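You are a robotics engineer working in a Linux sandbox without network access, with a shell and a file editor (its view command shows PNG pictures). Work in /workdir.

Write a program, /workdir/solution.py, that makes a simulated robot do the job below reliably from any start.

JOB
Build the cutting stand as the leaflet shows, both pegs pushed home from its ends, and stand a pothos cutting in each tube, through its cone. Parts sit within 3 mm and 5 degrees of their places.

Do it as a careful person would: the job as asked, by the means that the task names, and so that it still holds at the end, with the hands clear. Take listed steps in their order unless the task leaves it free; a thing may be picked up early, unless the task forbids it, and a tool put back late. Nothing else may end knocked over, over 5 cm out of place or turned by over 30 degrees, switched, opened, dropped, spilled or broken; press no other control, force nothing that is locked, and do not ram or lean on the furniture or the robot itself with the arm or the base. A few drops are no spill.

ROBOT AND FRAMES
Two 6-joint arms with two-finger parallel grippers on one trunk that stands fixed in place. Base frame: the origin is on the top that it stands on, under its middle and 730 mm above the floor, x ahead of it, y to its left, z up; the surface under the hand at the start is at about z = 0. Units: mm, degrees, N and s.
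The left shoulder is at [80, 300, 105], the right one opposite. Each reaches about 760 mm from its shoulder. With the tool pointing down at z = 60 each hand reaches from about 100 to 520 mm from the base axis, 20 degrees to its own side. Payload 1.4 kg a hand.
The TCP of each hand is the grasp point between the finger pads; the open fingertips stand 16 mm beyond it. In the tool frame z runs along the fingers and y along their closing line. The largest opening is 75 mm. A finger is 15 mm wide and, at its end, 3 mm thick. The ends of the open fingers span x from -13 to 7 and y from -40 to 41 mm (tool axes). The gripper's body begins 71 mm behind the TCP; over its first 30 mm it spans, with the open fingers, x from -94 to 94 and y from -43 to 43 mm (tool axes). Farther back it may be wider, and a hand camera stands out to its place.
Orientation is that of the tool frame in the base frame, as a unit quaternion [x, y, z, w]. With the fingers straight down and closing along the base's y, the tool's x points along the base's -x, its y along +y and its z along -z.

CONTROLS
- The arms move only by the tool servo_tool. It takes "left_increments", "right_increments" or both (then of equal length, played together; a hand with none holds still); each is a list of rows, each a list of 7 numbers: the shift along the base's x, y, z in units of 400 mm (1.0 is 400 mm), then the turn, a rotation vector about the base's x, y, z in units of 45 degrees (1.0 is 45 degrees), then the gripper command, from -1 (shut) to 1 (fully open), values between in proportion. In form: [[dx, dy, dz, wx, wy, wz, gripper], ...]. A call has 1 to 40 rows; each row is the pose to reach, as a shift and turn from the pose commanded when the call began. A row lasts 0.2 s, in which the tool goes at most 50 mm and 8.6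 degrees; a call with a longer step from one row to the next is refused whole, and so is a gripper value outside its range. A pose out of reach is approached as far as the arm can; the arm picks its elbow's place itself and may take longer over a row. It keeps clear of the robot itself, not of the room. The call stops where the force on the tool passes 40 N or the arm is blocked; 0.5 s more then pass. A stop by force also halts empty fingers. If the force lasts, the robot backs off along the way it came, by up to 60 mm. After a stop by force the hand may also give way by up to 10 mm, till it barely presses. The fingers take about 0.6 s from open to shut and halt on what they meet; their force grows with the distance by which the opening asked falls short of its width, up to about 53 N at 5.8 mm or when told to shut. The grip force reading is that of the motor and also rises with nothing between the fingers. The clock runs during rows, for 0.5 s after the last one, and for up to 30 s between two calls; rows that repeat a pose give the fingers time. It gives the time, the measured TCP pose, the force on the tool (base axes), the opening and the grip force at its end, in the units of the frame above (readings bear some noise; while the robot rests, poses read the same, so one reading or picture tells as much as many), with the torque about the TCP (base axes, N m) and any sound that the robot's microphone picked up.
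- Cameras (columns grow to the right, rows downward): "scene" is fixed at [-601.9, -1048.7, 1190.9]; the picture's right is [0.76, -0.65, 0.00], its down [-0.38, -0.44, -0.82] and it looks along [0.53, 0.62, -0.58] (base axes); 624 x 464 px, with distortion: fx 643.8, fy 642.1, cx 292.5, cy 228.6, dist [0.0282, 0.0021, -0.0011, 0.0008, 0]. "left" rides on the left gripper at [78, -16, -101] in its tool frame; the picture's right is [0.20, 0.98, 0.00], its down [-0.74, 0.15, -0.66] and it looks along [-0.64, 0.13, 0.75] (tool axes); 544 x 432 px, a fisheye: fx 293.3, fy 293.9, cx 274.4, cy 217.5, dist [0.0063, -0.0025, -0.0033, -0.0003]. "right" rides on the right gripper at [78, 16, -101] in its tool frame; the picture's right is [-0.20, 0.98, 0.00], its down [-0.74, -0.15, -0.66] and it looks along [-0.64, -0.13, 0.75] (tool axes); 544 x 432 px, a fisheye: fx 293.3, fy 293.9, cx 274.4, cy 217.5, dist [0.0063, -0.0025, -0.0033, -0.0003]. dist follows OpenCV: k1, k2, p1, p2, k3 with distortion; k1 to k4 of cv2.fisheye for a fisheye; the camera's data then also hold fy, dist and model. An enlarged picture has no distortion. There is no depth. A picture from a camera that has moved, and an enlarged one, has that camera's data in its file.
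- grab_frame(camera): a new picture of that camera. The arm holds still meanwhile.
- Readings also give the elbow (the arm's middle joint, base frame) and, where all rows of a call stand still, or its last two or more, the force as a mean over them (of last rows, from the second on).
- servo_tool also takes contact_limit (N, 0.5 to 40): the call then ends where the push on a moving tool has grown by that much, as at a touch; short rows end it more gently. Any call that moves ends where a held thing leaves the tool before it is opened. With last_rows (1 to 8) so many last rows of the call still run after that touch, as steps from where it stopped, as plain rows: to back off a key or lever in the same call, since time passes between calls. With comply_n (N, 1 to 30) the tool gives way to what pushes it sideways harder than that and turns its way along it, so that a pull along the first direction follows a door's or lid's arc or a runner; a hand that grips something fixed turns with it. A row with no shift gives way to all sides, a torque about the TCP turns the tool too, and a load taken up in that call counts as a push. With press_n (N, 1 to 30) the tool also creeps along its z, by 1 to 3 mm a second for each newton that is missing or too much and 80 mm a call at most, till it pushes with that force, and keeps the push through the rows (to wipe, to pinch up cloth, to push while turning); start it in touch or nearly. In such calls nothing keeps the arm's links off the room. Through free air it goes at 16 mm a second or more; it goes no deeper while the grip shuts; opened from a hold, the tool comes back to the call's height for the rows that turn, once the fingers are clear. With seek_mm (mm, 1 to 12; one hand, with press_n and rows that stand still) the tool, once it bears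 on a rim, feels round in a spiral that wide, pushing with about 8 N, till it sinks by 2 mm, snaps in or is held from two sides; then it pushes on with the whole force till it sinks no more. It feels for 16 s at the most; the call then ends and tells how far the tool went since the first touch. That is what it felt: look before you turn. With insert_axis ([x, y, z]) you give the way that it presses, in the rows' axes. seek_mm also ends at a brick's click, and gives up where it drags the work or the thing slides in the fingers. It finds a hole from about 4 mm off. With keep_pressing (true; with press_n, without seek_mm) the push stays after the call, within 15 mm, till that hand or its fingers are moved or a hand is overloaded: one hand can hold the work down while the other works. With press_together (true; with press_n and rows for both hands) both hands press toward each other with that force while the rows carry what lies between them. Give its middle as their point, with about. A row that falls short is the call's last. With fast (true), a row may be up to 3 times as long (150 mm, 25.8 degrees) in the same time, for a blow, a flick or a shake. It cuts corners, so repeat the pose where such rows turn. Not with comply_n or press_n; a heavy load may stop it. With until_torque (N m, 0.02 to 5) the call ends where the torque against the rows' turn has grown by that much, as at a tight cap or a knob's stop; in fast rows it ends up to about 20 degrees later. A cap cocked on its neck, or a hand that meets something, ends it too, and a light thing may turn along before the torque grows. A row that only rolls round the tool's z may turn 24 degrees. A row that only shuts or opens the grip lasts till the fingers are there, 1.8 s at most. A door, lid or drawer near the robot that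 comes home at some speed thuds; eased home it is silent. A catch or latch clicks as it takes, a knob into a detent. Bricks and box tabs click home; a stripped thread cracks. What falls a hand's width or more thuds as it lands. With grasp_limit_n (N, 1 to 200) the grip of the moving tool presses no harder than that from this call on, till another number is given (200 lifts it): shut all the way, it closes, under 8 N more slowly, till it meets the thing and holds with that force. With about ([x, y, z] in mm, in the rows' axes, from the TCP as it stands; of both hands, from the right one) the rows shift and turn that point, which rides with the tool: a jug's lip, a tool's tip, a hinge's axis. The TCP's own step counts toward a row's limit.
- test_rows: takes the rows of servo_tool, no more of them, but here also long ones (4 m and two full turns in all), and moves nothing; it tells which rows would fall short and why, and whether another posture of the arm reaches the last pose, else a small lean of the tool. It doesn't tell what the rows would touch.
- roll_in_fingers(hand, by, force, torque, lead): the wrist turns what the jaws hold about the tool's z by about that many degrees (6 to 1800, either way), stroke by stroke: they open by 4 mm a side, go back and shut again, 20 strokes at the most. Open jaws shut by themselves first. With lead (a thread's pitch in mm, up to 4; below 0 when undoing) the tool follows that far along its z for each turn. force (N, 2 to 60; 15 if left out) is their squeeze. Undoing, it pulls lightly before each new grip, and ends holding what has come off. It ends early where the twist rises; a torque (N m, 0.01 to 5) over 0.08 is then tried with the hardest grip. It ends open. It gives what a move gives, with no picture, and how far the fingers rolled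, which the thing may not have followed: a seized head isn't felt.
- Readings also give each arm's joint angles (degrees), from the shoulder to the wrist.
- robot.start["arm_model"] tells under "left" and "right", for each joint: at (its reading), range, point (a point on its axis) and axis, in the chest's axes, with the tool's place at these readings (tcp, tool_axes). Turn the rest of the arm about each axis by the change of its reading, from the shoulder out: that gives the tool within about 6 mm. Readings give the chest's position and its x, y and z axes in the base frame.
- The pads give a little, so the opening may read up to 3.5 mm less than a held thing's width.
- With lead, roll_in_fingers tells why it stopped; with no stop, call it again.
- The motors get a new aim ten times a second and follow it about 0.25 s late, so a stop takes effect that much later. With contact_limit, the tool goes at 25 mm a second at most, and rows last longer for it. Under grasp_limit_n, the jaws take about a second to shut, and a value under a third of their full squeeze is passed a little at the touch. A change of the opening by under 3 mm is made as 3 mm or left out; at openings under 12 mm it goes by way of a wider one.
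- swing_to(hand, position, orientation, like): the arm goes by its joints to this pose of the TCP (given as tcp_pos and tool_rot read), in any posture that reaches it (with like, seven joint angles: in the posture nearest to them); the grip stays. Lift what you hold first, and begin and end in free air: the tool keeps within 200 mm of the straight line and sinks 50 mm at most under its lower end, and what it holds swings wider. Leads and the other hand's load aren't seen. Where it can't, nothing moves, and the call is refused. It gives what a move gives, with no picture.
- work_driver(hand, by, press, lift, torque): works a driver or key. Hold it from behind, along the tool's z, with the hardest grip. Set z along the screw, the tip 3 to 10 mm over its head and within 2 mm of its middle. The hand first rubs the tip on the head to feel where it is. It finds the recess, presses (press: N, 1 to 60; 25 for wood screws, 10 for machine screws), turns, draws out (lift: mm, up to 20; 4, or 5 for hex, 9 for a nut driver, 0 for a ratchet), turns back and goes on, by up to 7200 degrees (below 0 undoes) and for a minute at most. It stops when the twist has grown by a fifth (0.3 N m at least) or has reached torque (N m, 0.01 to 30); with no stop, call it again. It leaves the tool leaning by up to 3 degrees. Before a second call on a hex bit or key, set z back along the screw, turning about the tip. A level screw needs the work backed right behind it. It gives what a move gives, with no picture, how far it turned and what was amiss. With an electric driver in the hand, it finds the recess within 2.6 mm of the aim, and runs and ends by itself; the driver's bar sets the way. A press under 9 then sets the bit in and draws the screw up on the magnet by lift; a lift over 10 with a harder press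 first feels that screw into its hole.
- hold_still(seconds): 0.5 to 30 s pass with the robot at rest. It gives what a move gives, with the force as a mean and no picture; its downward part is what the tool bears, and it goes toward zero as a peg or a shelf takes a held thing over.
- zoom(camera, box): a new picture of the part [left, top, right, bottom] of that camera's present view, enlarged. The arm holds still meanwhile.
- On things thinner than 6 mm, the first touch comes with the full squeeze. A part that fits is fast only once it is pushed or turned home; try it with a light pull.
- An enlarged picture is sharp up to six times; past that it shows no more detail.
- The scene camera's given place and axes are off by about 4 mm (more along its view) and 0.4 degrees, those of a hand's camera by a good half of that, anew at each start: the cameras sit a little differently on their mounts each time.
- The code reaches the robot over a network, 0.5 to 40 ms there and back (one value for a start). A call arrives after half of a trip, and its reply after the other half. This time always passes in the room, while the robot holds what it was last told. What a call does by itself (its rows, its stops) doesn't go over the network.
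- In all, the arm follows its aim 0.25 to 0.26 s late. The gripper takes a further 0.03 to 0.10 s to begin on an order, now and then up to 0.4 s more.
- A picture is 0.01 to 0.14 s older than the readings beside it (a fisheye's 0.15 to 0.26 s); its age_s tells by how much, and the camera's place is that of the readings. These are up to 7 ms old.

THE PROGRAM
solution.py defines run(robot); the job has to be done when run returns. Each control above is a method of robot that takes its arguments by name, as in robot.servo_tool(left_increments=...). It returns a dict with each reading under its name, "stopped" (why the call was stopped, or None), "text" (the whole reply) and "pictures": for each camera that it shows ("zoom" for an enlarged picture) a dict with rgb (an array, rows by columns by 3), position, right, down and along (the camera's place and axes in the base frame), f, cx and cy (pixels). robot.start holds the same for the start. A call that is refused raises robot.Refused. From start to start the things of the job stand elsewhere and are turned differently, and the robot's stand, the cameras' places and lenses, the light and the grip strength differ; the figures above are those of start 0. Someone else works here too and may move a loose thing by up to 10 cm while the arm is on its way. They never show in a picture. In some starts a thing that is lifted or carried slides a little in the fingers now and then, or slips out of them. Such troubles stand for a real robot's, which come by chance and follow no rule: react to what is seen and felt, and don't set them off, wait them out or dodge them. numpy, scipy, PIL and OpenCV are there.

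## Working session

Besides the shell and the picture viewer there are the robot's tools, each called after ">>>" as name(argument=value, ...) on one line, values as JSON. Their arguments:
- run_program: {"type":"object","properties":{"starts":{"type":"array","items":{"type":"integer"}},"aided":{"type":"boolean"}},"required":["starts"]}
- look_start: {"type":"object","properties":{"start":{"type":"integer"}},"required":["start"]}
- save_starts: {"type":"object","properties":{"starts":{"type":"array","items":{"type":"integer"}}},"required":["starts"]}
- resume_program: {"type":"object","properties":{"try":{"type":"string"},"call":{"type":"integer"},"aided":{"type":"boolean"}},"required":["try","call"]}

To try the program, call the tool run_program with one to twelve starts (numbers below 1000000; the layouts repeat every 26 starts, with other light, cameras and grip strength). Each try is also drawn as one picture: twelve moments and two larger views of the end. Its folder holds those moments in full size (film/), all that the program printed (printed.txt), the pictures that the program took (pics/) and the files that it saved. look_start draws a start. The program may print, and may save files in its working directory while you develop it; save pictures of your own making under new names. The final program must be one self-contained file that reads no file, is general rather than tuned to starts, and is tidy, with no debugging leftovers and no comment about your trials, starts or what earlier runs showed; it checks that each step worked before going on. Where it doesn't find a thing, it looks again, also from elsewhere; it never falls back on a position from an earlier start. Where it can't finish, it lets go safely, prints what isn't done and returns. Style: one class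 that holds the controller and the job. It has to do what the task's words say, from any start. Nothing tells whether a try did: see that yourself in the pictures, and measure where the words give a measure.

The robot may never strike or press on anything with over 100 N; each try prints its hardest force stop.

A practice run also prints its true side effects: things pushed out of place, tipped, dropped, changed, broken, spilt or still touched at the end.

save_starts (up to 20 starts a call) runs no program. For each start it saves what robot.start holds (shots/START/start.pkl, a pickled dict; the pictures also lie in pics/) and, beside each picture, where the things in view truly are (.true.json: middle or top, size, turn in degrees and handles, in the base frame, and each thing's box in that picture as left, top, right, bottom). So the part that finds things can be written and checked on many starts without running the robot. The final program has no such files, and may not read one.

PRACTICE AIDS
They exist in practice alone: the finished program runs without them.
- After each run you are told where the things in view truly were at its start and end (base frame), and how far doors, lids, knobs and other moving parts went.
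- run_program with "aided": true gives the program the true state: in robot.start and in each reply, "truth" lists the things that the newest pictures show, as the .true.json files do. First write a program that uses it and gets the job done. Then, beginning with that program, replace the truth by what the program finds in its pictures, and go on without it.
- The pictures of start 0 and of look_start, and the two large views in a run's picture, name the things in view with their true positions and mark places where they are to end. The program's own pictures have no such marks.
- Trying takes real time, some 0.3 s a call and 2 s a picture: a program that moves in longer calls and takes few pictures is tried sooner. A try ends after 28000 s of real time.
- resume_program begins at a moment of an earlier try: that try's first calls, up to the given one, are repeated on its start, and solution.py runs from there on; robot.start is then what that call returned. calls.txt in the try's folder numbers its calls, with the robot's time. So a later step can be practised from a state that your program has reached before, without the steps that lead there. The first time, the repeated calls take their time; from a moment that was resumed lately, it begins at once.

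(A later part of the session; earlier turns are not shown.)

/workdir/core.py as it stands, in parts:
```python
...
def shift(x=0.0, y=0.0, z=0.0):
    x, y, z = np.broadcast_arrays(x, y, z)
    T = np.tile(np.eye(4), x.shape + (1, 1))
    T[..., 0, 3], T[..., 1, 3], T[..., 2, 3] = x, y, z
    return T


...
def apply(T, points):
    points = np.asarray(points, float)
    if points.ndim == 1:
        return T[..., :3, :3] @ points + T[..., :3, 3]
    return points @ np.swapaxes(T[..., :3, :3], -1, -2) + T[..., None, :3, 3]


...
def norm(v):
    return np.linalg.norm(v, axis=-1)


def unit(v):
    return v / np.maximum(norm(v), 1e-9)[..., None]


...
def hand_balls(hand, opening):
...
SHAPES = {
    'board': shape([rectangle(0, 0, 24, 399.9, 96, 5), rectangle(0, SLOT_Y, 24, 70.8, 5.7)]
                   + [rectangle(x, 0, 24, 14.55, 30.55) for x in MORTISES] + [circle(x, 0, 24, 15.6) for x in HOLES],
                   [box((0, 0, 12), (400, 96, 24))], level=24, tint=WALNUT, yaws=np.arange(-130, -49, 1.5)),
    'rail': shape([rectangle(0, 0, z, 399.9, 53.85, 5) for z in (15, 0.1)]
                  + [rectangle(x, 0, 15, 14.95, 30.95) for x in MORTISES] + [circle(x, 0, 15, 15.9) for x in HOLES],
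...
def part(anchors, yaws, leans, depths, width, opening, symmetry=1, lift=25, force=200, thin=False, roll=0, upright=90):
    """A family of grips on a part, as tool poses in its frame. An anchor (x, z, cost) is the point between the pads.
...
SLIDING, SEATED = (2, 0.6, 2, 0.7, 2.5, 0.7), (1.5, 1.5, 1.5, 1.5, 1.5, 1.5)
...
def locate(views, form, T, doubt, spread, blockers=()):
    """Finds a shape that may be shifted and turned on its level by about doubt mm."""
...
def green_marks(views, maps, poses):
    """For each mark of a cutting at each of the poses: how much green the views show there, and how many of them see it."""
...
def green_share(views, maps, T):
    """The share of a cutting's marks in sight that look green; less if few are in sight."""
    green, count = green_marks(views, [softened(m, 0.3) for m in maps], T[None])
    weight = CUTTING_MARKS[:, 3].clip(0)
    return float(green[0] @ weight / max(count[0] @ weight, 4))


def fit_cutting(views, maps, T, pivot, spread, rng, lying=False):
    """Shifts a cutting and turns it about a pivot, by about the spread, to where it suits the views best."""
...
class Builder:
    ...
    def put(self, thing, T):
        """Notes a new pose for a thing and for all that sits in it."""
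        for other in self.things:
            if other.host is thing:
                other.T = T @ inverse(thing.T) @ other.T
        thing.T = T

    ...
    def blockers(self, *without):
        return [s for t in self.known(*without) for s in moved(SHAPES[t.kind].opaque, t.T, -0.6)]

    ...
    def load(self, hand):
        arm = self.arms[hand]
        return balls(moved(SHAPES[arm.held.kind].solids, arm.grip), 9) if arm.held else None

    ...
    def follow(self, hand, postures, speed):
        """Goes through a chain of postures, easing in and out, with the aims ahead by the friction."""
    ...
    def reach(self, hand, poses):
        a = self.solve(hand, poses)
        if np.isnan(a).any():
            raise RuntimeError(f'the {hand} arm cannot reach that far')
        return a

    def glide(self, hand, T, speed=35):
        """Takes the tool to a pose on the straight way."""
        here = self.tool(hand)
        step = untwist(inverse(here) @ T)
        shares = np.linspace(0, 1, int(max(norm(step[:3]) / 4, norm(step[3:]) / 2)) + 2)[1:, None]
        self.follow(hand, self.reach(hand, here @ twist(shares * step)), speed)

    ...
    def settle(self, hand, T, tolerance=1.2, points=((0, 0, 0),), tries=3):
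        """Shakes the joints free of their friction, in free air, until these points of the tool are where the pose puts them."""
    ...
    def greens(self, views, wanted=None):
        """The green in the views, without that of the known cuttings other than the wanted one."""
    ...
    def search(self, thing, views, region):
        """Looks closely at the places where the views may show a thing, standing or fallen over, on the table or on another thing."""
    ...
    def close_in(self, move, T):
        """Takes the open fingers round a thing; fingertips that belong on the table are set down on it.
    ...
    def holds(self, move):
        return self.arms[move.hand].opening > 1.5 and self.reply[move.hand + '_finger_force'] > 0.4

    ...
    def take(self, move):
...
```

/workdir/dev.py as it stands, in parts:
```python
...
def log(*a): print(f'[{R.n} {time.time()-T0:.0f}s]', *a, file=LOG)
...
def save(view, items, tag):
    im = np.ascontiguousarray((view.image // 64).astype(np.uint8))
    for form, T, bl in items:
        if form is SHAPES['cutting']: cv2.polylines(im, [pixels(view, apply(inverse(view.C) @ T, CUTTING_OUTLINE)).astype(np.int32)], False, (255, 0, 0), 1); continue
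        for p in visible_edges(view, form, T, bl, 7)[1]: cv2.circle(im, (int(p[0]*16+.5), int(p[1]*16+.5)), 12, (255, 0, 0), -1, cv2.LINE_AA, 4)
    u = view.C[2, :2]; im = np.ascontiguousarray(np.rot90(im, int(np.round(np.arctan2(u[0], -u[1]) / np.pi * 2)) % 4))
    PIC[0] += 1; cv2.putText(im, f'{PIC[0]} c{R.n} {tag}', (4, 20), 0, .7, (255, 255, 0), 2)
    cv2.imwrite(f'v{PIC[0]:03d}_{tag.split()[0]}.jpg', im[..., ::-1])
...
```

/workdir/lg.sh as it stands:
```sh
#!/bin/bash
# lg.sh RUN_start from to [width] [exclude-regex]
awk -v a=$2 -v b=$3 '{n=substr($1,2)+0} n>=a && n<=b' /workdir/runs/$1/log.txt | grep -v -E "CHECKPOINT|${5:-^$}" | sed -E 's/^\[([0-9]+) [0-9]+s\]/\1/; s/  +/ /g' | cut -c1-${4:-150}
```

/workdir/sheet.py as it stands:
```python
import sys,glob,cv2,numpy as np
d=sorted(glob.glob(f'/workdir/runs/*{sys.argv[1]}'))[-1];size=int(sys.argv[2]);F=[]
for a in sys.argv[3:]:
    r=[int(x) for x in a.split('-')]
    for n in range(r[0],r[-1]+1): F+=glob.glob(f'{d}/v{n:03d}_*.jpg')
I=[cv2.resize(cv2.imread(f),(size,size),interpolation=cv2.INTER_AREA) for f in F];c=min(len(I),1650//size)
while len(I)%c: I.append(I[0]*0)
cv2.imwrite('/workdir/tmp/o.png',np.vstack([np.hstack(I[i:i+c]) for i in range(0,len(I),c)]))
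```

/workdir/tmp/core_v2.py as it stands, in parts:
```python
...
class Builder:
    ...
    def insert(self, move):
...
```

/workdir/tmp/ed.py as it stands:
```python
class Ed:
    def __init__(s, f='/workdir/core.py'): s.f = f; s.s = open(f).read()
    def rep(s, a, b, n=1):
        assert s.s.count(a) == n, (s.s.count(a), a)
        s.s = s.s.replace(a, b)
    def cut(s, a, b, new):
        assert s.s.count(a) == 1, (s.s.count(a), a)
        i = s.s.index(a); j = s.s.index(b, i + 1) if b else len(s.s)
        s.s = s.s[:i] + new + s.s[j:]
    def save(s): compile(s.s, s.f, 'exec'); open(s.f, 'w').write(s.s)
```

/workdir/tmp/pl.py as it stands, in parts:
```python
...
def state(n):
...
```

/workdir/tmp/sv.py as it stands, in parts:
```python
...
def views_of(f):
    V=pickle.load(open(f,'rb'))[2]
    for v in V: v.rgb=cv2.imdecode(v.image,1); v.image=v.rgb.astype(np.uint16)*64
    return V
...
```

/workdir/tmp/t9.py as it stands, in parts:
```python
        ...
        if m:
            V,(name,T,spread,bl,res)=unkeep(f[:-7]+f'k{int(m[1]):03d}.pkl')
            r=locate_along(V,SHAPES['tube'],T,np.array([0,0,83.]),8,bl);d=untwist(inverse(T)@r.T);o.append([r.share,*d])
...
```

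View /workdir/tmp/o.png

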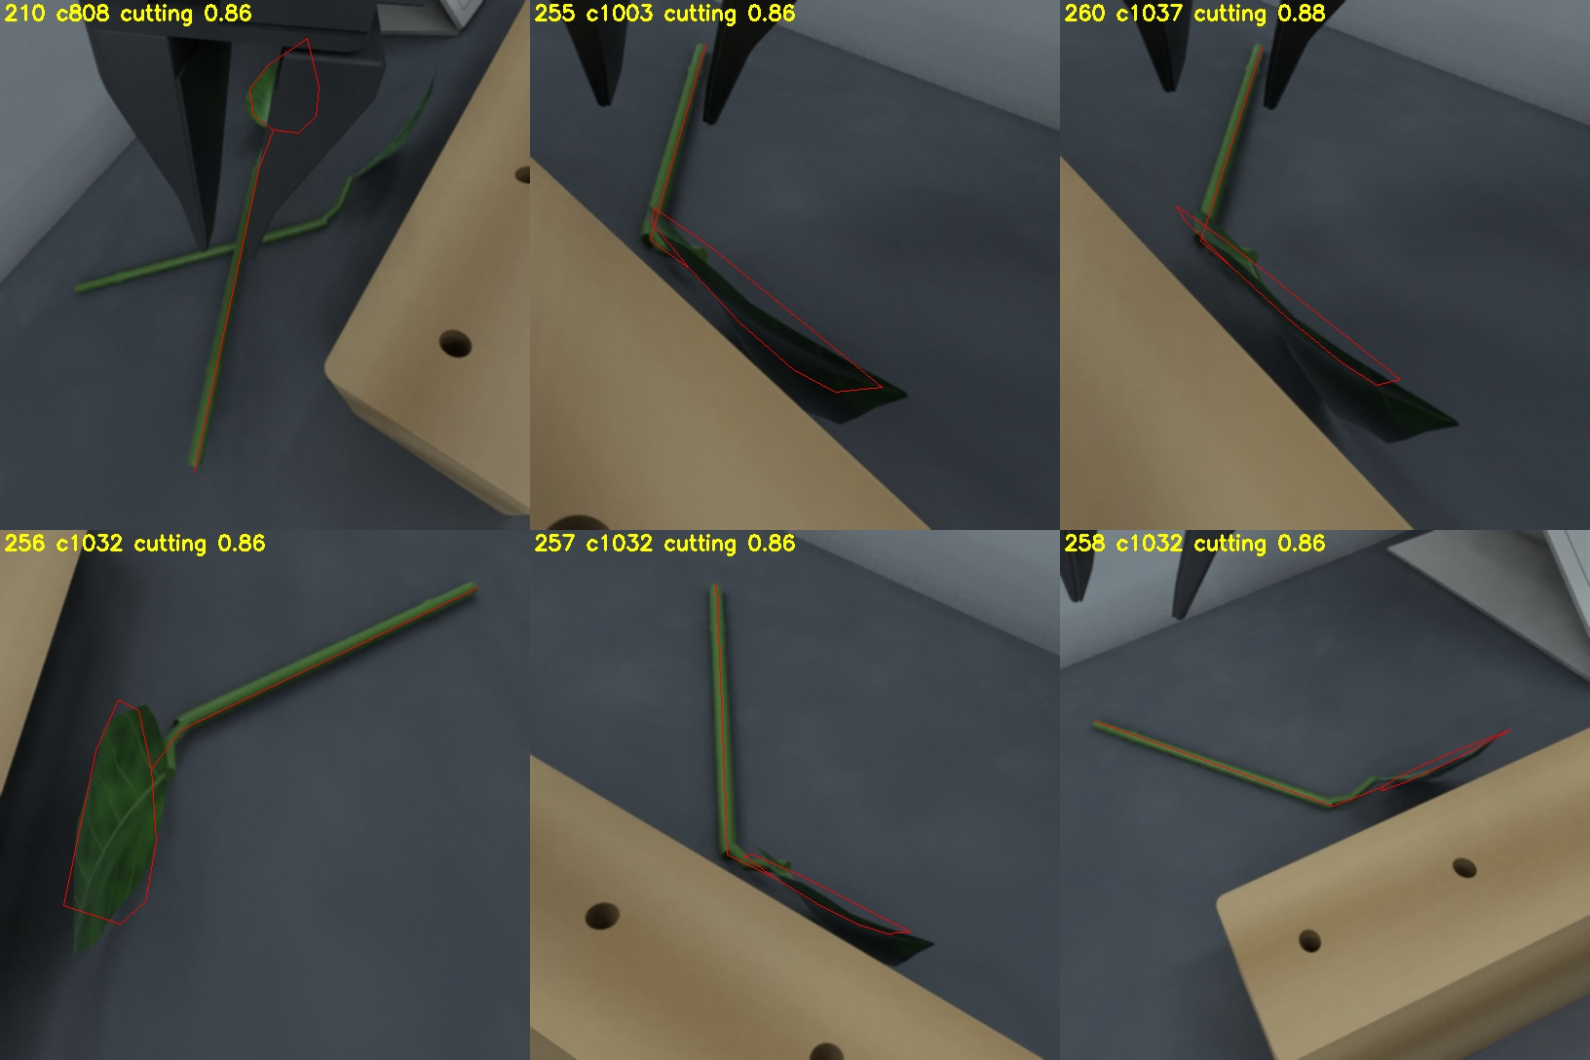

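```bash
cd /workdir && cat > tmp/e40.py <<'EOF'
import sys
sys.path.insert(0,'/workdir/tmp')
from ed import Ed
e=Ed()
e.rep("leeway=(12, 16), stops=(102","leeway=(12, 25), stops=(102")
e.cut("    def close_in(self, move, T):","    def holds(self, move):",'''    def close_in(self, move, T):
        """Takes the open fingers round a thing, and well past a lying stem; fingertips that come near the table are set down on it.

        A stem that is propped up by its leaf topples easily, so the finger that would raise it is brought the nearer.
        """
        hand, thing, way = move.hand, move.thing, unit(move.take.way)
        lowest = apply(T, hand_balls(hand, move.part.opening)[:, :3])[:, 2].min()
        stem = apply(thing.T, (0, 0, move.grip[2, 3]))[2] if thing.kind == 'cutting' and thing.T[2, 2] < 0.5 else np.inf
        level, propped = min(lowest, stem - 7), 7 < stem < 45
        goal = shift(z=(level if level >= 2 else -2) - lowest) @ T
        for back, tolerance in ((20, 1.2), (12 if propped else 7 if level < 2 else level - lowest, 1.0)):
            self.glide(hand, shift(*back * way) @ T, 30)
            self.settle(hand, shift(*back * way) @ T, tolerance, tries=3)
        if propped:
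            toward = 0.4 * unit(thing.T[:3, 1] * (1, 1, 0)) + (0, 0, 1)
            self.follow(hand, self.reach(hand, goal @ shift(y=np.array([0, 2.5]) * np.sign(T[:3, 1] @ toward))), 12)
        elif level < 2:
            self.glide(hand, goal, 12)

''')
e.save()
EOF
python3 tmp/e40.py; grep -n "def close_in" -A22 core.py | tail -5; cat tmp/sv.py | head -20; grep -n "def keep\|def g_fit\|fit_cutting" dev.py | head; ./lg.sh 038_start235 0 9999 150 | grep -n "pic 18[0-9]\|pic 19[0-9]" | head -20
```

```text
2133-
2134-    def holds(self, move):
2135-        return self.arms[move.hand].opening > 1.5 and self.reply[move.hand + '_finger_force'] > 0.4
2136-
2137-    def holds_well(self, move):
from pl import *
def views_of(f):
    V=pickle.load(open(f,'rb'))[2]
    for v in V: v.rgb=cv2.imdecode(v.image,1); v.image=v.rgb.astype(np.uint16)*64
    return V
if __name__=='__main__':
    V=views_of('/workdir/runs/038_start240/survey.pkl'); print(len(V),V[0].image.dtype)
    f=sorted(glob.glob('/workdir/state/240_*'),key=lambda f:float(f[:-4].split('_')[-1]))[-1]
    b=state(f.split('/')[-1][:-4]); form=SHAPES['tube']
    for T,s in spot(V,form,TABLE,14,b.blockers()): print(T[:2,3],round(float(s),2))
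    reg=(np.array([620,550]),np.array([780,720]))
    g=spot(V,form,reg,3,b.blockers()); print([(T[:2,3],round(float(s),2)) for T,s in g])
    T=flat(697,630)
    best=sorted(V,key=lambda v:-len(visible_edges(v,form,T,b.blockers())[0]))[:8]
    r=locate(best[:6],form,T,8,STANDING,b.blockers());print(r.T[:3,3],r.share,r.count)
    ims=[]
    for v in best:
        uv=pixels(v,apply(inverse(v.C),apply(r.T,(0,0,55)))).astype(int);h=int(v.f*85/norm(v.C[:3,3]-r.T[:3,3]))
        im=cv2.copyMakeBorder(v.rgb,h,h,h,h,0)[uv[1]:uv[1]+2*h,uv[0]:uv[0]+2*h]; ims.append(im); print(v.C[:3,3].round(),h,len(visible_edges(v,form,T,b.blockers())[0]))
    c=overhead(V,105,reg,b.blockers()); m=np.clip(norm(c[...,3:5])*400,0,255).astype(np.uint8); ims.append(cv2.merge([m]*3))
32:def keep(tag, views, *args):
86:_fc = fit_cutting
87:def fit_cutting(views, maps, T, pivot, spread, rng, lying=False):
92:        log('fit_cutting', len(views), f'pic {PIC[0]} score {r[1]:.2f}', untwist(inverse(pivot) @ r[0] @ inverse(T) @ pivot), fmt(r[0]))
438:808 fit_cutting 4 pic 183 score 0.93 [-2.4 1.5 1.9 -0.2 -0.9 -5.2] (695.5,396.7,4.2 yaw 136.1 tilt 84.3)
442:812 fit_cutting 6 pic 184 score 0.95 [-0. 0.2 0. 0.1 0. -0.4] (695.2,396.8,4.3 yaw 134.7 tilt 84.4)
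447:823 fit_cutting 1 pic 185 score 0.48 [ 0. 0. -0.5 -0.1 -4.9 2.9] (707.4,396.5,26.5 yaw 139.7 tilt 82.1)
450:836 fit_cutting 3 pic 188 score 0.53 [-2.5 0.3 10.1 -3.8 5.8 -0.7] (418.0,14.1,159.8 yaw 83.7 tilt 7.0)
452:836 locate stand 3 pic 191 share 0.72 n 1246 moved [-1.1 -1. 0.1 0.1 0. 0.1] (426.2,137.1,0.1 yaw -87.7 tilt 0.1)
470:874 locate stand 4 pic 195 share 0.64 n 2587 moved [ 1.3 1.1 0.4 0. -0.1 -0.3] (427.3,135.9,0.4 yaw -88.0 tilt 0.1)
471:874 fit_cutting 4 pic 199 score 0.32 [-0. 0. 0. 0. -0. 0.] (425.4,22.2,278.0 yaw -145.9 tilt 4.5)
```

```bash
cd /workdir && cat dev.py | cut -c1-200 | sed -n 1,75p
```

```text
import sys, pickle, time, glob, re, traceback
np.set_printoptions(precision=1, suppress=True, linewidth=200)
LOG = open('log.txt', 'w', buffering=1); T0 = time.time()
START = int(re.search(r'start(\d+)', os.getcwd()).group(1)) if 'start' in os.getcwd() else -1
def log(*a): print(f'[{R.n} {time.time()-T0:.0f}s]', *a, file=LOG)
class Spy:
    def __init__(s, r): s.r, s.n, s.start, s.Refused, s.t = r, 0, r.start, r.Refused, r.start['time_s']
    def __getattr__(s, k):
        def f(**kw):
            try: rep = getattr(s.r, k)(**kw)
            except s.Refused as x: log('REFUSED', k, x, kw); raise
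            s.n += 1; before, s.t = s.t, rep.get('time_s', s.t)
            if k == 'servo_tool' and not rep.get('stopped') and s.t - before < 0.2 * len(next(iter(kw.values()))): log('REPLY SHORT', rep['text'])
            if rep.get('stopped') or 'press_n' in kw or 'sound' in rep: log('REPLY', k, 'tcp', rep.get('left_tcp_pos'), rep.get('right_tcp_pos'), {a: v for a, v in kw.items() if 'incr' not in a}, rep.
            return rep
        return f
def checkpoint(b, tag):
    b.take_reply(b.robot.hold_still(seconds=0.5))
    pickle.dump((R.n, {k: v for k, v in b.__dict__.items() if k not in ('robot', 'scan')}), open(f'/workdir/state/{START}_{R.t:.1f}.pkl', 'wb'))
    log('CHECKPOINT', tag, 'call', R.n, f'{START}_{R.t:.1f}')
def fmt(T): return f'({T[0,3]:.1f},{T[1,3]:.1f},{T[2,3]:.1f} yaw {yaw_of(T):.1f} tilt {np.degrees(np.arccos(min(1,T[2,2]))):.1f})'
PIC = [0]
def save(view, items, tag):
    im = np.ascontiguousarray((view.image // 64).astype(np.uint8))
    for form, T, bl in items:
        if form is SHAPES['cutting']: cv2.polylines(im, [pixels(view, apply(inverse(view.C) @ T, CUTTING_OUTLINE)).astype(np.int32)], False, (255, 0, 0), 1); continue
        for p in visible_edges(view, form, T, bl, 7)[1]: cv2.circle(im, (int(p[0]*16+.5), int(p[1]*16+.5)), 12, (255, 0, 0), -1, cv2.LINE_AA, 4)
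    u = view.C[2, :2]; im = np.ascontiguousarray(np.rot90(im, int(np.round(np.arctan2(u[0], -u[1]) / np.pi * 2)) % 4))
    PIC[0] += 1; cv2.putText(im, f'{PIC[0]} c{R.n} {tag}', (4, 20), 0, .7, (255, 255, 0), 2)
    cv2.imwrite(f'v{PIC[0]:03d}_{tag.split()[0]}.jpg', im[..., ::-1])
def keep(tag, views, *args):
    V = [Record(**{**v.__dict__, 'image': cv2.imencode('.jpg', (v.image // 64).astype(np.uint8), [1, 97])[1]}) for v in views]
    pickle.dump((tag, R.n, V, args), open(f'k{PIC[0]:03d}.pkl', 'wb'))
_bf = best_fit
def best_fit(views, form, T, poses, scores, spread, blockers=()):
    r = _bf(views, form, T, poses, scores, spread, blockers)
    caller = sys._getframe(1).f_code.co_name
    if caller in ('locate', 'locate_along'):
        name = next((k for k, v in SHAPES.items() if v is form), 'stand')
        if 0 < len(views) < 5:
            for v in views: save(v, [(form, r.T, blockers)], f'{name} {r.share:.2f}')
            keep(caller, views, form if name == 'stand' else name, T, spread, blockers, r.T)
        log(caller, name, len(views), f'pic {PIC[0]} share {r.share:.2f} n {r.count}', 'moved', untwist(inverse(T) @ r.T), fmt(r.T))
    return r
_held = locate_held
def locate_held(view, form, tool, grip, doubt, spread, blockers):
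    r = _held(view, form, tool, grip, doubt, spread, blockers); save(view, [(form, tool @ r.T, blockers)], f'held {r.share:.2f}')
    keep('held', [view], next(k for k, v in SHAPES.items() if v is form), tool, grip, doubt, blockers, r.T)
    log('held', f'pic {PIC[0]} share {r.share:.2f} n {r.count}', 'slid', untwist(r.T @ inverse(grip)))
    return r
def wrap(name, show):
    f = getattr(Builder, name)
    def g(self, *a, **k):
        r = f(self, *a, **k)
        try: m = show(self, r, *a, **k)
        except Exception as x: m = f'(no log: {x})'
        if m is not None: log(name, m)
        return r
    setattr(Builder, name, g)
wrap('settle', lambda b, r, h, T, tolerance=.7, points=((0, 0, 0),), **k: f'{r} {(apply(b.tool(h), points) - apply(T, points)).ravel()} rot {untwist(b.tool(h) @ inverse(T))[3:]}')
LAST = [None]
def once(m):
    if m != LAST[0]: LAST[0] = m; return m
wrap('left_to_go', lambda b, r, m: once(f'{r:.1f} {untwist(inverse(b.board.T @ m.seat) @ m.thing.T @ inverse(m.turn))} F {b.reply[m.hand + "_contact_force"]} w {b.arms[m.hand].opening}'))
for name in ('set_down', 'mount'): wrap(name, lambda b, r, m: f'=== {m.thing.kind}{m.thing.serial} ' + st(b, m.thing))
def st(b, t): return f"{'SEATED' if t.seat is not None else 'LOST' if t.lost else 'loose'} host {t.host and t.host.kind} {fmt(t.T)}"
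for name in ('find_lost', 'squeeze_home'): wrap(name, lambda b, r, t, *a: f'=== {t.kind}{t.serial} ' + st(b, t))
wrap('offset', lambda b, r, t, s: f'{t.kind}{t.serial} gap {r[0]:.1f} aside {r[1]:.1f}' if hasattr(t, 'serial') and sys._getframe(2).f_code.co_name == 'host_of' and r[1] < 40 else None)
class Abort(BaseException): pass
TROUBLES = []; MAXTROUBLE = 8; MAXTIME = 4300
_adv = Builder.advance
def advance(self, kind):
    if self.board: checkpoint(self, kind)
    if time.time() - T0 > MAXTIME: print('abort: time'); raise Abort
```

```bash
cd /workdir && sed -n '86,96p' dev.py | cut -c1-220; sed -n '/    def greens/,/    def guesses/p' core.py; grep -n "CUTTING_MARKS =" -B8 -A6 core.py | cut -c1-200; python3 sheet.py 038_start235 400 186-188 192-195
```

```text
_fc = fit_cutting
def fit_cutting(views, maps, T, pivot, spread, rng, lying=False):
    r = _fc(views, maps, T, pivot, spread, rng, lying)
    if len(views) < 8:
        for v in views[-1:] if len(views) > 4 else views: save(v, [(SHAPES['cutting'], r[0], [])], f'cutting {r[1]:.2f}')
        keep('cutting', views, T, pivot, spread, r)
        log('fit_cutting', len(views), f'pic {PIC[0]} score {r[1]:.2f}', untwist(inverse(pivot) @ r[0] @ inverse(T) @ pivot), fmt(r[0]))
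    return r
wrap('set_fingers', lambda b, r, h, o, **k: f'{h} {o} -> {b.arms[h].opening} force {b.reply[h + "_finger_force"]}')
wrap('go', lambda b, r, h, a: None if r else f'FAILED {h} {a}')
def desc(b, m):
    def greens(self, views, wanted=None):
        """The green in the views, without that of the known cuttings other than the wanted one."""
        cuttings = [t for t in self.known() if t.kind == 'cutting']
        printed = [s for t in self.things if t.kind in ('leaflet', 'carton') for s in moved(SHAPES[t.kind].solids[:1], t.T, 3)]
        blockers = self.blockers(*cuttings) + self.solids([t for t in self.known() if t.kind == 'tube'])
        maps = green_maps(views, blockers, None if wanted and wanted.T[2, 2] > 0.5 else printed)
        for thing in cuttings:
            for view, chart in zip(views, maps) if thing is not wanted else ():
                erase_cutting(view, [chart], thing.T)
        return maps

    def guesses(self, kind, views, region, count, rest=None, base=0.0):
822-        i = scores.argmax()
823-        yield flat(*places[i], yaws.flat[i]) @ shift(z=base), scores[i]
824-        scores[norm(places - places[i]) < min(1.5 * reach, 50)] = 0
825-
826-
827-# ---------------------------------------------------------------- cuttings
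828-
829-# Marks on a cutting that look green, with their weights; those below zero lie just beside it.
830:CUTTING_MARKS = np.vstack([
831-    grid((0,), (0,), np.linspace(2, STEM, 16), (1,)), [(0, 8, 171, 1), (0, 0, -5, -1), (0, 0, -10, -0.5), (0, -3, 174, -0.5)],
832-    np.c_[apply(LEAF, grid((-14, 0, 14), (0,), (8, 17, 26, 35))), np.full(12, 0.5)],
833-    np.c_[apply(LEAF, [(0, 0, 52)]), 1]])
834-
835-
836-def green_maps(views, blockers, printed):
```

View /workdir/tmp/o.png

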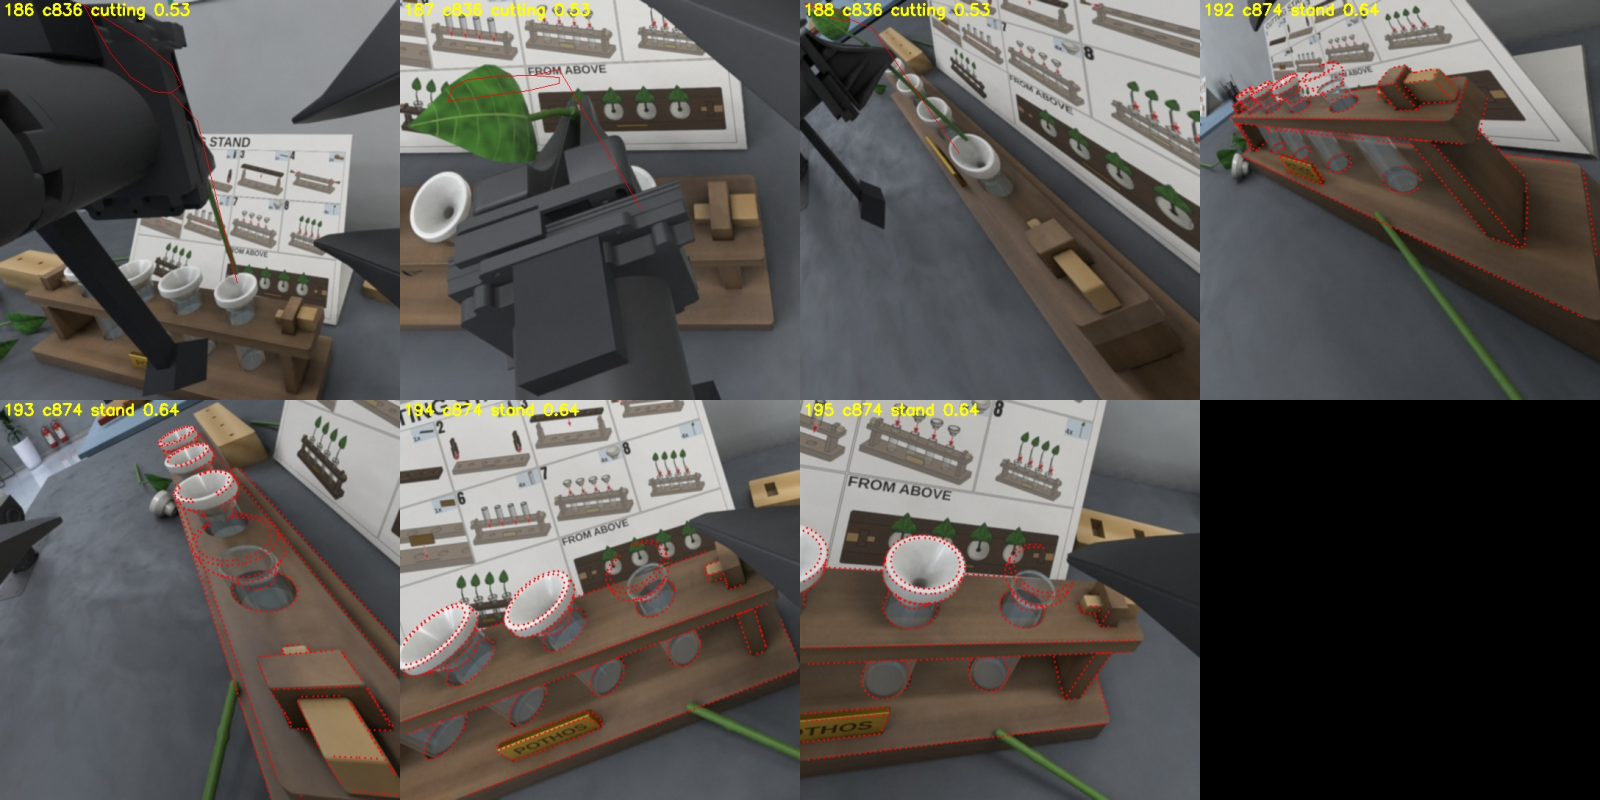

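```bash
cd /workdir && sed -n '/    def quality/,/    def board_in_camera/p' core.py && cat > tmp/wt.py <<'EOF'
from sv import *
import re
for f in sorted(glob.glob('/workdir/runs/038_start23[4-9]/log.txt')):
    cp=None;ser=None
    for l in open(f):
        if 'CHECKPOINT' in l: cp=l.split()[-1]
        m=re.search(r'=== take cutting(\d+)',l)
        if m: ser=int(m[1])
        m=re.search(r'fit_cutting 3 pic (\d+) score ([\d.]+)',l)
        if not m: continue
        k=f.replace('log.txt',f'k{int(m[1]):03d}.pkl');V=views_of(k);T,pivot,spread,r=pickle.load(open(k,'rb'))[3]
        if spread[2]>5: continue
        b=state(cp);t=[t for t in b.things if t.serial==ser][0];t.T=T
        maps=b.greens(V,t);out=[]
        for sp in ((3,3,4,3,7,14),(4,4,14,5,25,50),(6,6,8,6,12,25)):
            F,s=fit_cutting(V,maps,T,pivot,np.array(sp),b.rng);g,c=green_marks(V,maps,F[None])
            out.append(f'{s:.2f}/{green_share(V,maps,F):.2f} d{norm((F-r[0])[:3,3]):4.1f}')
        print(f[-11:-8],m[1],m[2],*out,'seen twice',int((c[0,:16]>1).sum()),flush=True)
EOF
cd tmp && timeout 250 python3 wt.py
```

```text
        def quality(C):
            sight = spots - C[..., None, :3, 3]
            return np.clip(-1.4 * unit(sight)[..., 2] - 0.2, 0, 1) * np.clip(450 / norm(sight), 0, 1)

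        blockers, options, worth = POLE + self.blockers(), [], []
        for hand in SIDE:
            a = self.rng.uniform((-110, -45, 40, 20, -80, -140), (110, 50, 150, 130, 80, 140), (4000, 6)).clip(LOW + 5, HIGH - 5)
            a = a[(self.tool(hand, a)[:, 2, 3] > 150) & (self.camera(hand, a)[:, 2, 2] < -0.5)][:700]
            a = a[self.clearance(hand, a, self.obstacles(hand, other_parked=True)) > 30]
            options += [(hand, posture) for posture in a]
            worth.append(self.in_sight(hand, a, spots, blockers, WIDE) * quality(self.camera(hand, a)))
        worth, chosen = np.vstack(worth), []
        seen = sum((shows(v, spots, blockers) * quality(v.C) for v in views), np.zeros(len(spots)))
        for _ in range(count):
            chosen.append((worth @ 0.15 ** seen).argmax())
            seen += worth[chosen[-1]]
            worth[chosen[-1]] = 0
        return [self.look(hand, frame=WIDE) for hand in SIDE
                for _ in self.tour(hand, [options[i][1] for i in chosen if options[i][0] == hand])]

    def viewpoints(self, hand, points, count, blockers, steep):
        """Postures from which the hand's camera sees the points from close by and from different sides, and what the worst one costs."""
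        arm, middle, n = self.arms[hand], points.mean(0), 12000
        uniform = self.rng.uniform
        eye = shift(*middle) @ turn('z', uniform(0, 360, n)) @ turn('y', uniform(0, 90, n)) @ shift(z=uniform(170, 430, n))
        C = eye @ turn('x', 180) @ turn('z', uniform(0, 360, n)) @ turn('x', uniform(-32, -5, n)) @ turn('y', uniform(-28, 28, n))
        a = self.solve(hand, C @ inverse(arm.mount @ twist(arm.errors[MOUNT])))
        sight = C[:, :3, 3] - middle
        cost = norm(sight) / 100 + abs(np.degrees(np.arcsin(unit(sight)[:, 2])) - steep) / 15 + abs(a - self.joints(hand)).max(1) / 100
        i = np.flatnonzero((self.slack(hand, a) > 4) & (self.tool(hand, a)[:, 2, 3] > 70 + 70 * self.searching))
        i = i[np.argsort(cost[i])[:1200]]
        i = i[self.clearance(hand, a[i], self.obstacles(hand, other_parked=True)) > 30][:300]
        if len(i) < count:
            return list(a[i]), 99 - len(i)
        cost, chosen = cost[i] + 6 * (1 - self.in_sight(hand, a[i], points, blockers + POLE + self.other_arm(hand, True)).mean(1)), []
        for _ in range(count):
            worst = cost.min()
            chosen.append(i[cost.argmin()])
            cost = cost + 1.5 / (0.05 + norm(unit(sight[i]) - unit(sight[chosen[-1]]))) ** 1.5
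        return list(a[chosen]), worst

    def close_views(self, points, count, blockers, steep=50):
        """Close views of the points, by the free hand that sees them best."""
        plans = {hand: self.viewpoints(hand, points, count, blockers, steep) for hand in SIDE if not self.arms[hand].held}
        hand = min(plans, key=lambda hand: plans[hand][1])
        return [self.look(hand, points) for _ in self.tour(hand, plans[hand][0])]

    # ------------------------------------------------------------ calibration

    def board_in_camera(self, hand, errors, read, play, board):
234 153 0.76 0.75/0.94 d 2.3 0.42/0.64 d126.6 0.75/0.97 d 2.4 seen twice 10
234 177 0.68 0.67/0.85 d 0.3 0.39/0.51 d112.6 0.67/0.85 d 0.3 seen twice 9
234 205 0.68 0.67/0.96 d 0.7 0.50/0.59 d25.7 0.59/0.84 d10.5 seen twice 9
234 218 0.73 0.72/0.96 d 0.1 0.72/0.96 d 0.2 0.72/0.96 d 0.1 seen twice 9
234 251 0.82 0.81/0.99 d 0.2 0.48/0.95 d64.5 0.81/0.99 d 0.2 seen twice 11Traceback (most recent call last):
  File "/workdir/tmp/wt.py", line 13, in <module>
    b=state(cp);t=[t for t in b.things if t.serial==ser][0];t.T=T
  File "/workdir/tmp/pl.py", line 7, in state
    b=Builder.__new__(Builder);b.__dict__.update(pickle.load(open(F[0],'rb'))[1]);b.measured=lambda t:True;b.searching=False
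                                                             ~~~~^^^^^^^^^^^
FileNotFoundError: [Errno 2] No such file or directory: '/workdir/tmp/st/None.pkl'
```

```bash
cd /workdir && cat > tmp/ct.py <<'EOF'
from sv import *
import re,time
for f in [f'/workdir/runs/038_start{n}/log.txt' for n in (235,244,239)]:
    cp=None
    for l in open(f):
        if 'CHECKPOINT' in l: cp=l.split()[-1];kind=l.split()[3]
        m=re.search(r'locate stand ([34]) pic (\d+) share ([\d.]+)',l)
        if not m or kind!='cutting': continue
        k=f.replace('log.txt',f'k{int(m[2]):03d}.pkl');V=views_of(k);T=pickle.load(open(k,'rb'))[3][-1]
        b=state(cp);b.put(b.board,T);out=[];t0=time.time()
        for c in sorted([t for t in b.things if t.kind=='cone'],key=lambda t:t.seat[0,3]):
            r=locate(V,SHAPES['cone'],c.T,3,SEATED,b.blockers(c))
            out.append(f'{r.share:.2f}/{r.count:3d} d{norm((r.T-c.T)[:3,3]):3.1f}')
        print(f[-11:-8],m[2],m[3],*out,f'{time.time()-t0:.1f}s',flush=True)
EOF
cd tmp && timeout 250 python3 ct.py
```

```text
235 191 0.72 0.60/  3 d1.7 0.65/ 64 d0.5 0.74/125 d0.6 0.80/164 d0.2 2.6s
235 195 0.64 0.86/ 87 d0.5 0.78/277 d0.3 0.77/403 d0.6 0.33/179 d0.3 3.5s
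235 210 0.62 0.73/126 d0.9 0.62/ 50 d0.9 0.84/230 d0.7 0.31/ 89 d0.4 2.9s
235 230 0.48 0.66/ 31 d0.7 0.60/ 41 d0.6 0.58/125 d1.1 0.36/ 95 d0.6 2.5s
235 236 0.50 0.67/ 32 d0.6 0.67/ 96 d0.6 0.60/169 d2.3 0.29/ 92 d0.4 2.7s
235 240 0.61 0.74/189 d0.8 0.66/171 d1.1 0.76/192 d0.9 0.28/ 73 d0.9 3.0s
235 265 0.75 0.77/181 d0.6 0.91/220 d0.5 0.94/240 d0.3 0.27/ 35 d3.0 1.9s
235 269 0.60 0.79/496 d1.2 0.70/351 d0.8 0.70/411 d0.6 0.28/ 40 d0.3 4.0s
235 295 0.50 0.57/318 d0.7 0.58/279 d0.6 0.65/125 d0.3 0.33/ 34 d2.0 3.4s
235 315 0.62 0.77/ 47 d0.5 0.84/ 81 d0.8 0.83/111 d0.3 0.22/ 38 d0.3 2.4s
235 319 0.57 0.73/263 d0.6 0.72/328 d0.9 0.73/357 d0.3 0.33/204 d0.7 4.3s
235 339 0.56 0.00/  0 d0.0 0.84/150 d0.8 0.82/215 d0.9 0.27/ 87 d1.0 2.4s
235 343 0.50 0.00/  0 d0.0 0.65/362 d0.4 0.66/295 d0.3 0.32/157 d0.8 3.5s
244 251 0.72 0.81/ 42 d0.4 0.79/ 58 d0.3 0.71/ 75 d0.4 0.74/220 d0.7 2.4s
244 255 0.62 0.83/ 29 d0.5 0.57/192 d0.6 0.58/365 d1.1 0.60/367 d0.5 3.8s
244 288 0.63 0.71/183 d0.4 0.69/207 d0.4 0.67/183 d0.3 0.60/ 79 d0.4 3.1s
244 292 0.68 0.63/161 d0.5 0.56/221 d0.4 0.62/303 d0.9 0.69/479 d0.2 4.3s
244 316 0.74 0.76/170 d0.3 0.85/216 d0.2 0.90/112 d0.9 0.79/106 d0.5 2.4s
244 320 0.56 0.59/310 d1.3 0.67/272 d0.2 0.67/284 d1.3 0.77/188 d0.4 4.2s
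244 349 0.77 0.80/222 d0.3 0.88/ 90 d0.4 0.82/ 42 d0.8 0.63/ 46 d0.4 1.9s
244 353 0.56 0.71/417 d0.7 0.66/411 d0.3 0.71/312 d0.7 0.80/ 79 d0.8 4.1s
239 156 0.74 0.86/ 63 d0.4 0.86/214 d0.2 0.87/237 d1.2 0.81/153 d0.4 1.5s
239 160 0.64 0.81/157 d0.6 0.77/151 d0.9 0.75/493 d0.9 0.82/424 d0.1 4.4s
239 184 0.71 0.72/136 d0.4 0.76/174 d0.5 0.89/215 d1.5 0.81/111 d1.4 3.1s
239 188 0.65 0.62/190 d0.2 0.62/404 d0.3 0.68/294 d0.8 0.76/327 d0.8 5.2s
239 212 0.76 0.80/110 d0.4 0.81/193 d0.5 0.95/190 d1.4 0.91/ 91 d0.2 2.4s
239 216 0.67 0.74/421 d0.8 0.79/435 d0.7 0.81/384 d1.0 0.81/175 d0.5 5.4s
239 245 0.65 0.75/224 d1.0 0.87/277 d1.2 0.95/140 d0.9 0.00/  0 d0.0 1.7s
239 249 0.65 0.77/538 d0.5 0.77/455 d0.5 0.85/281 d1.1 0.83/125 d0.2 5.4s
```

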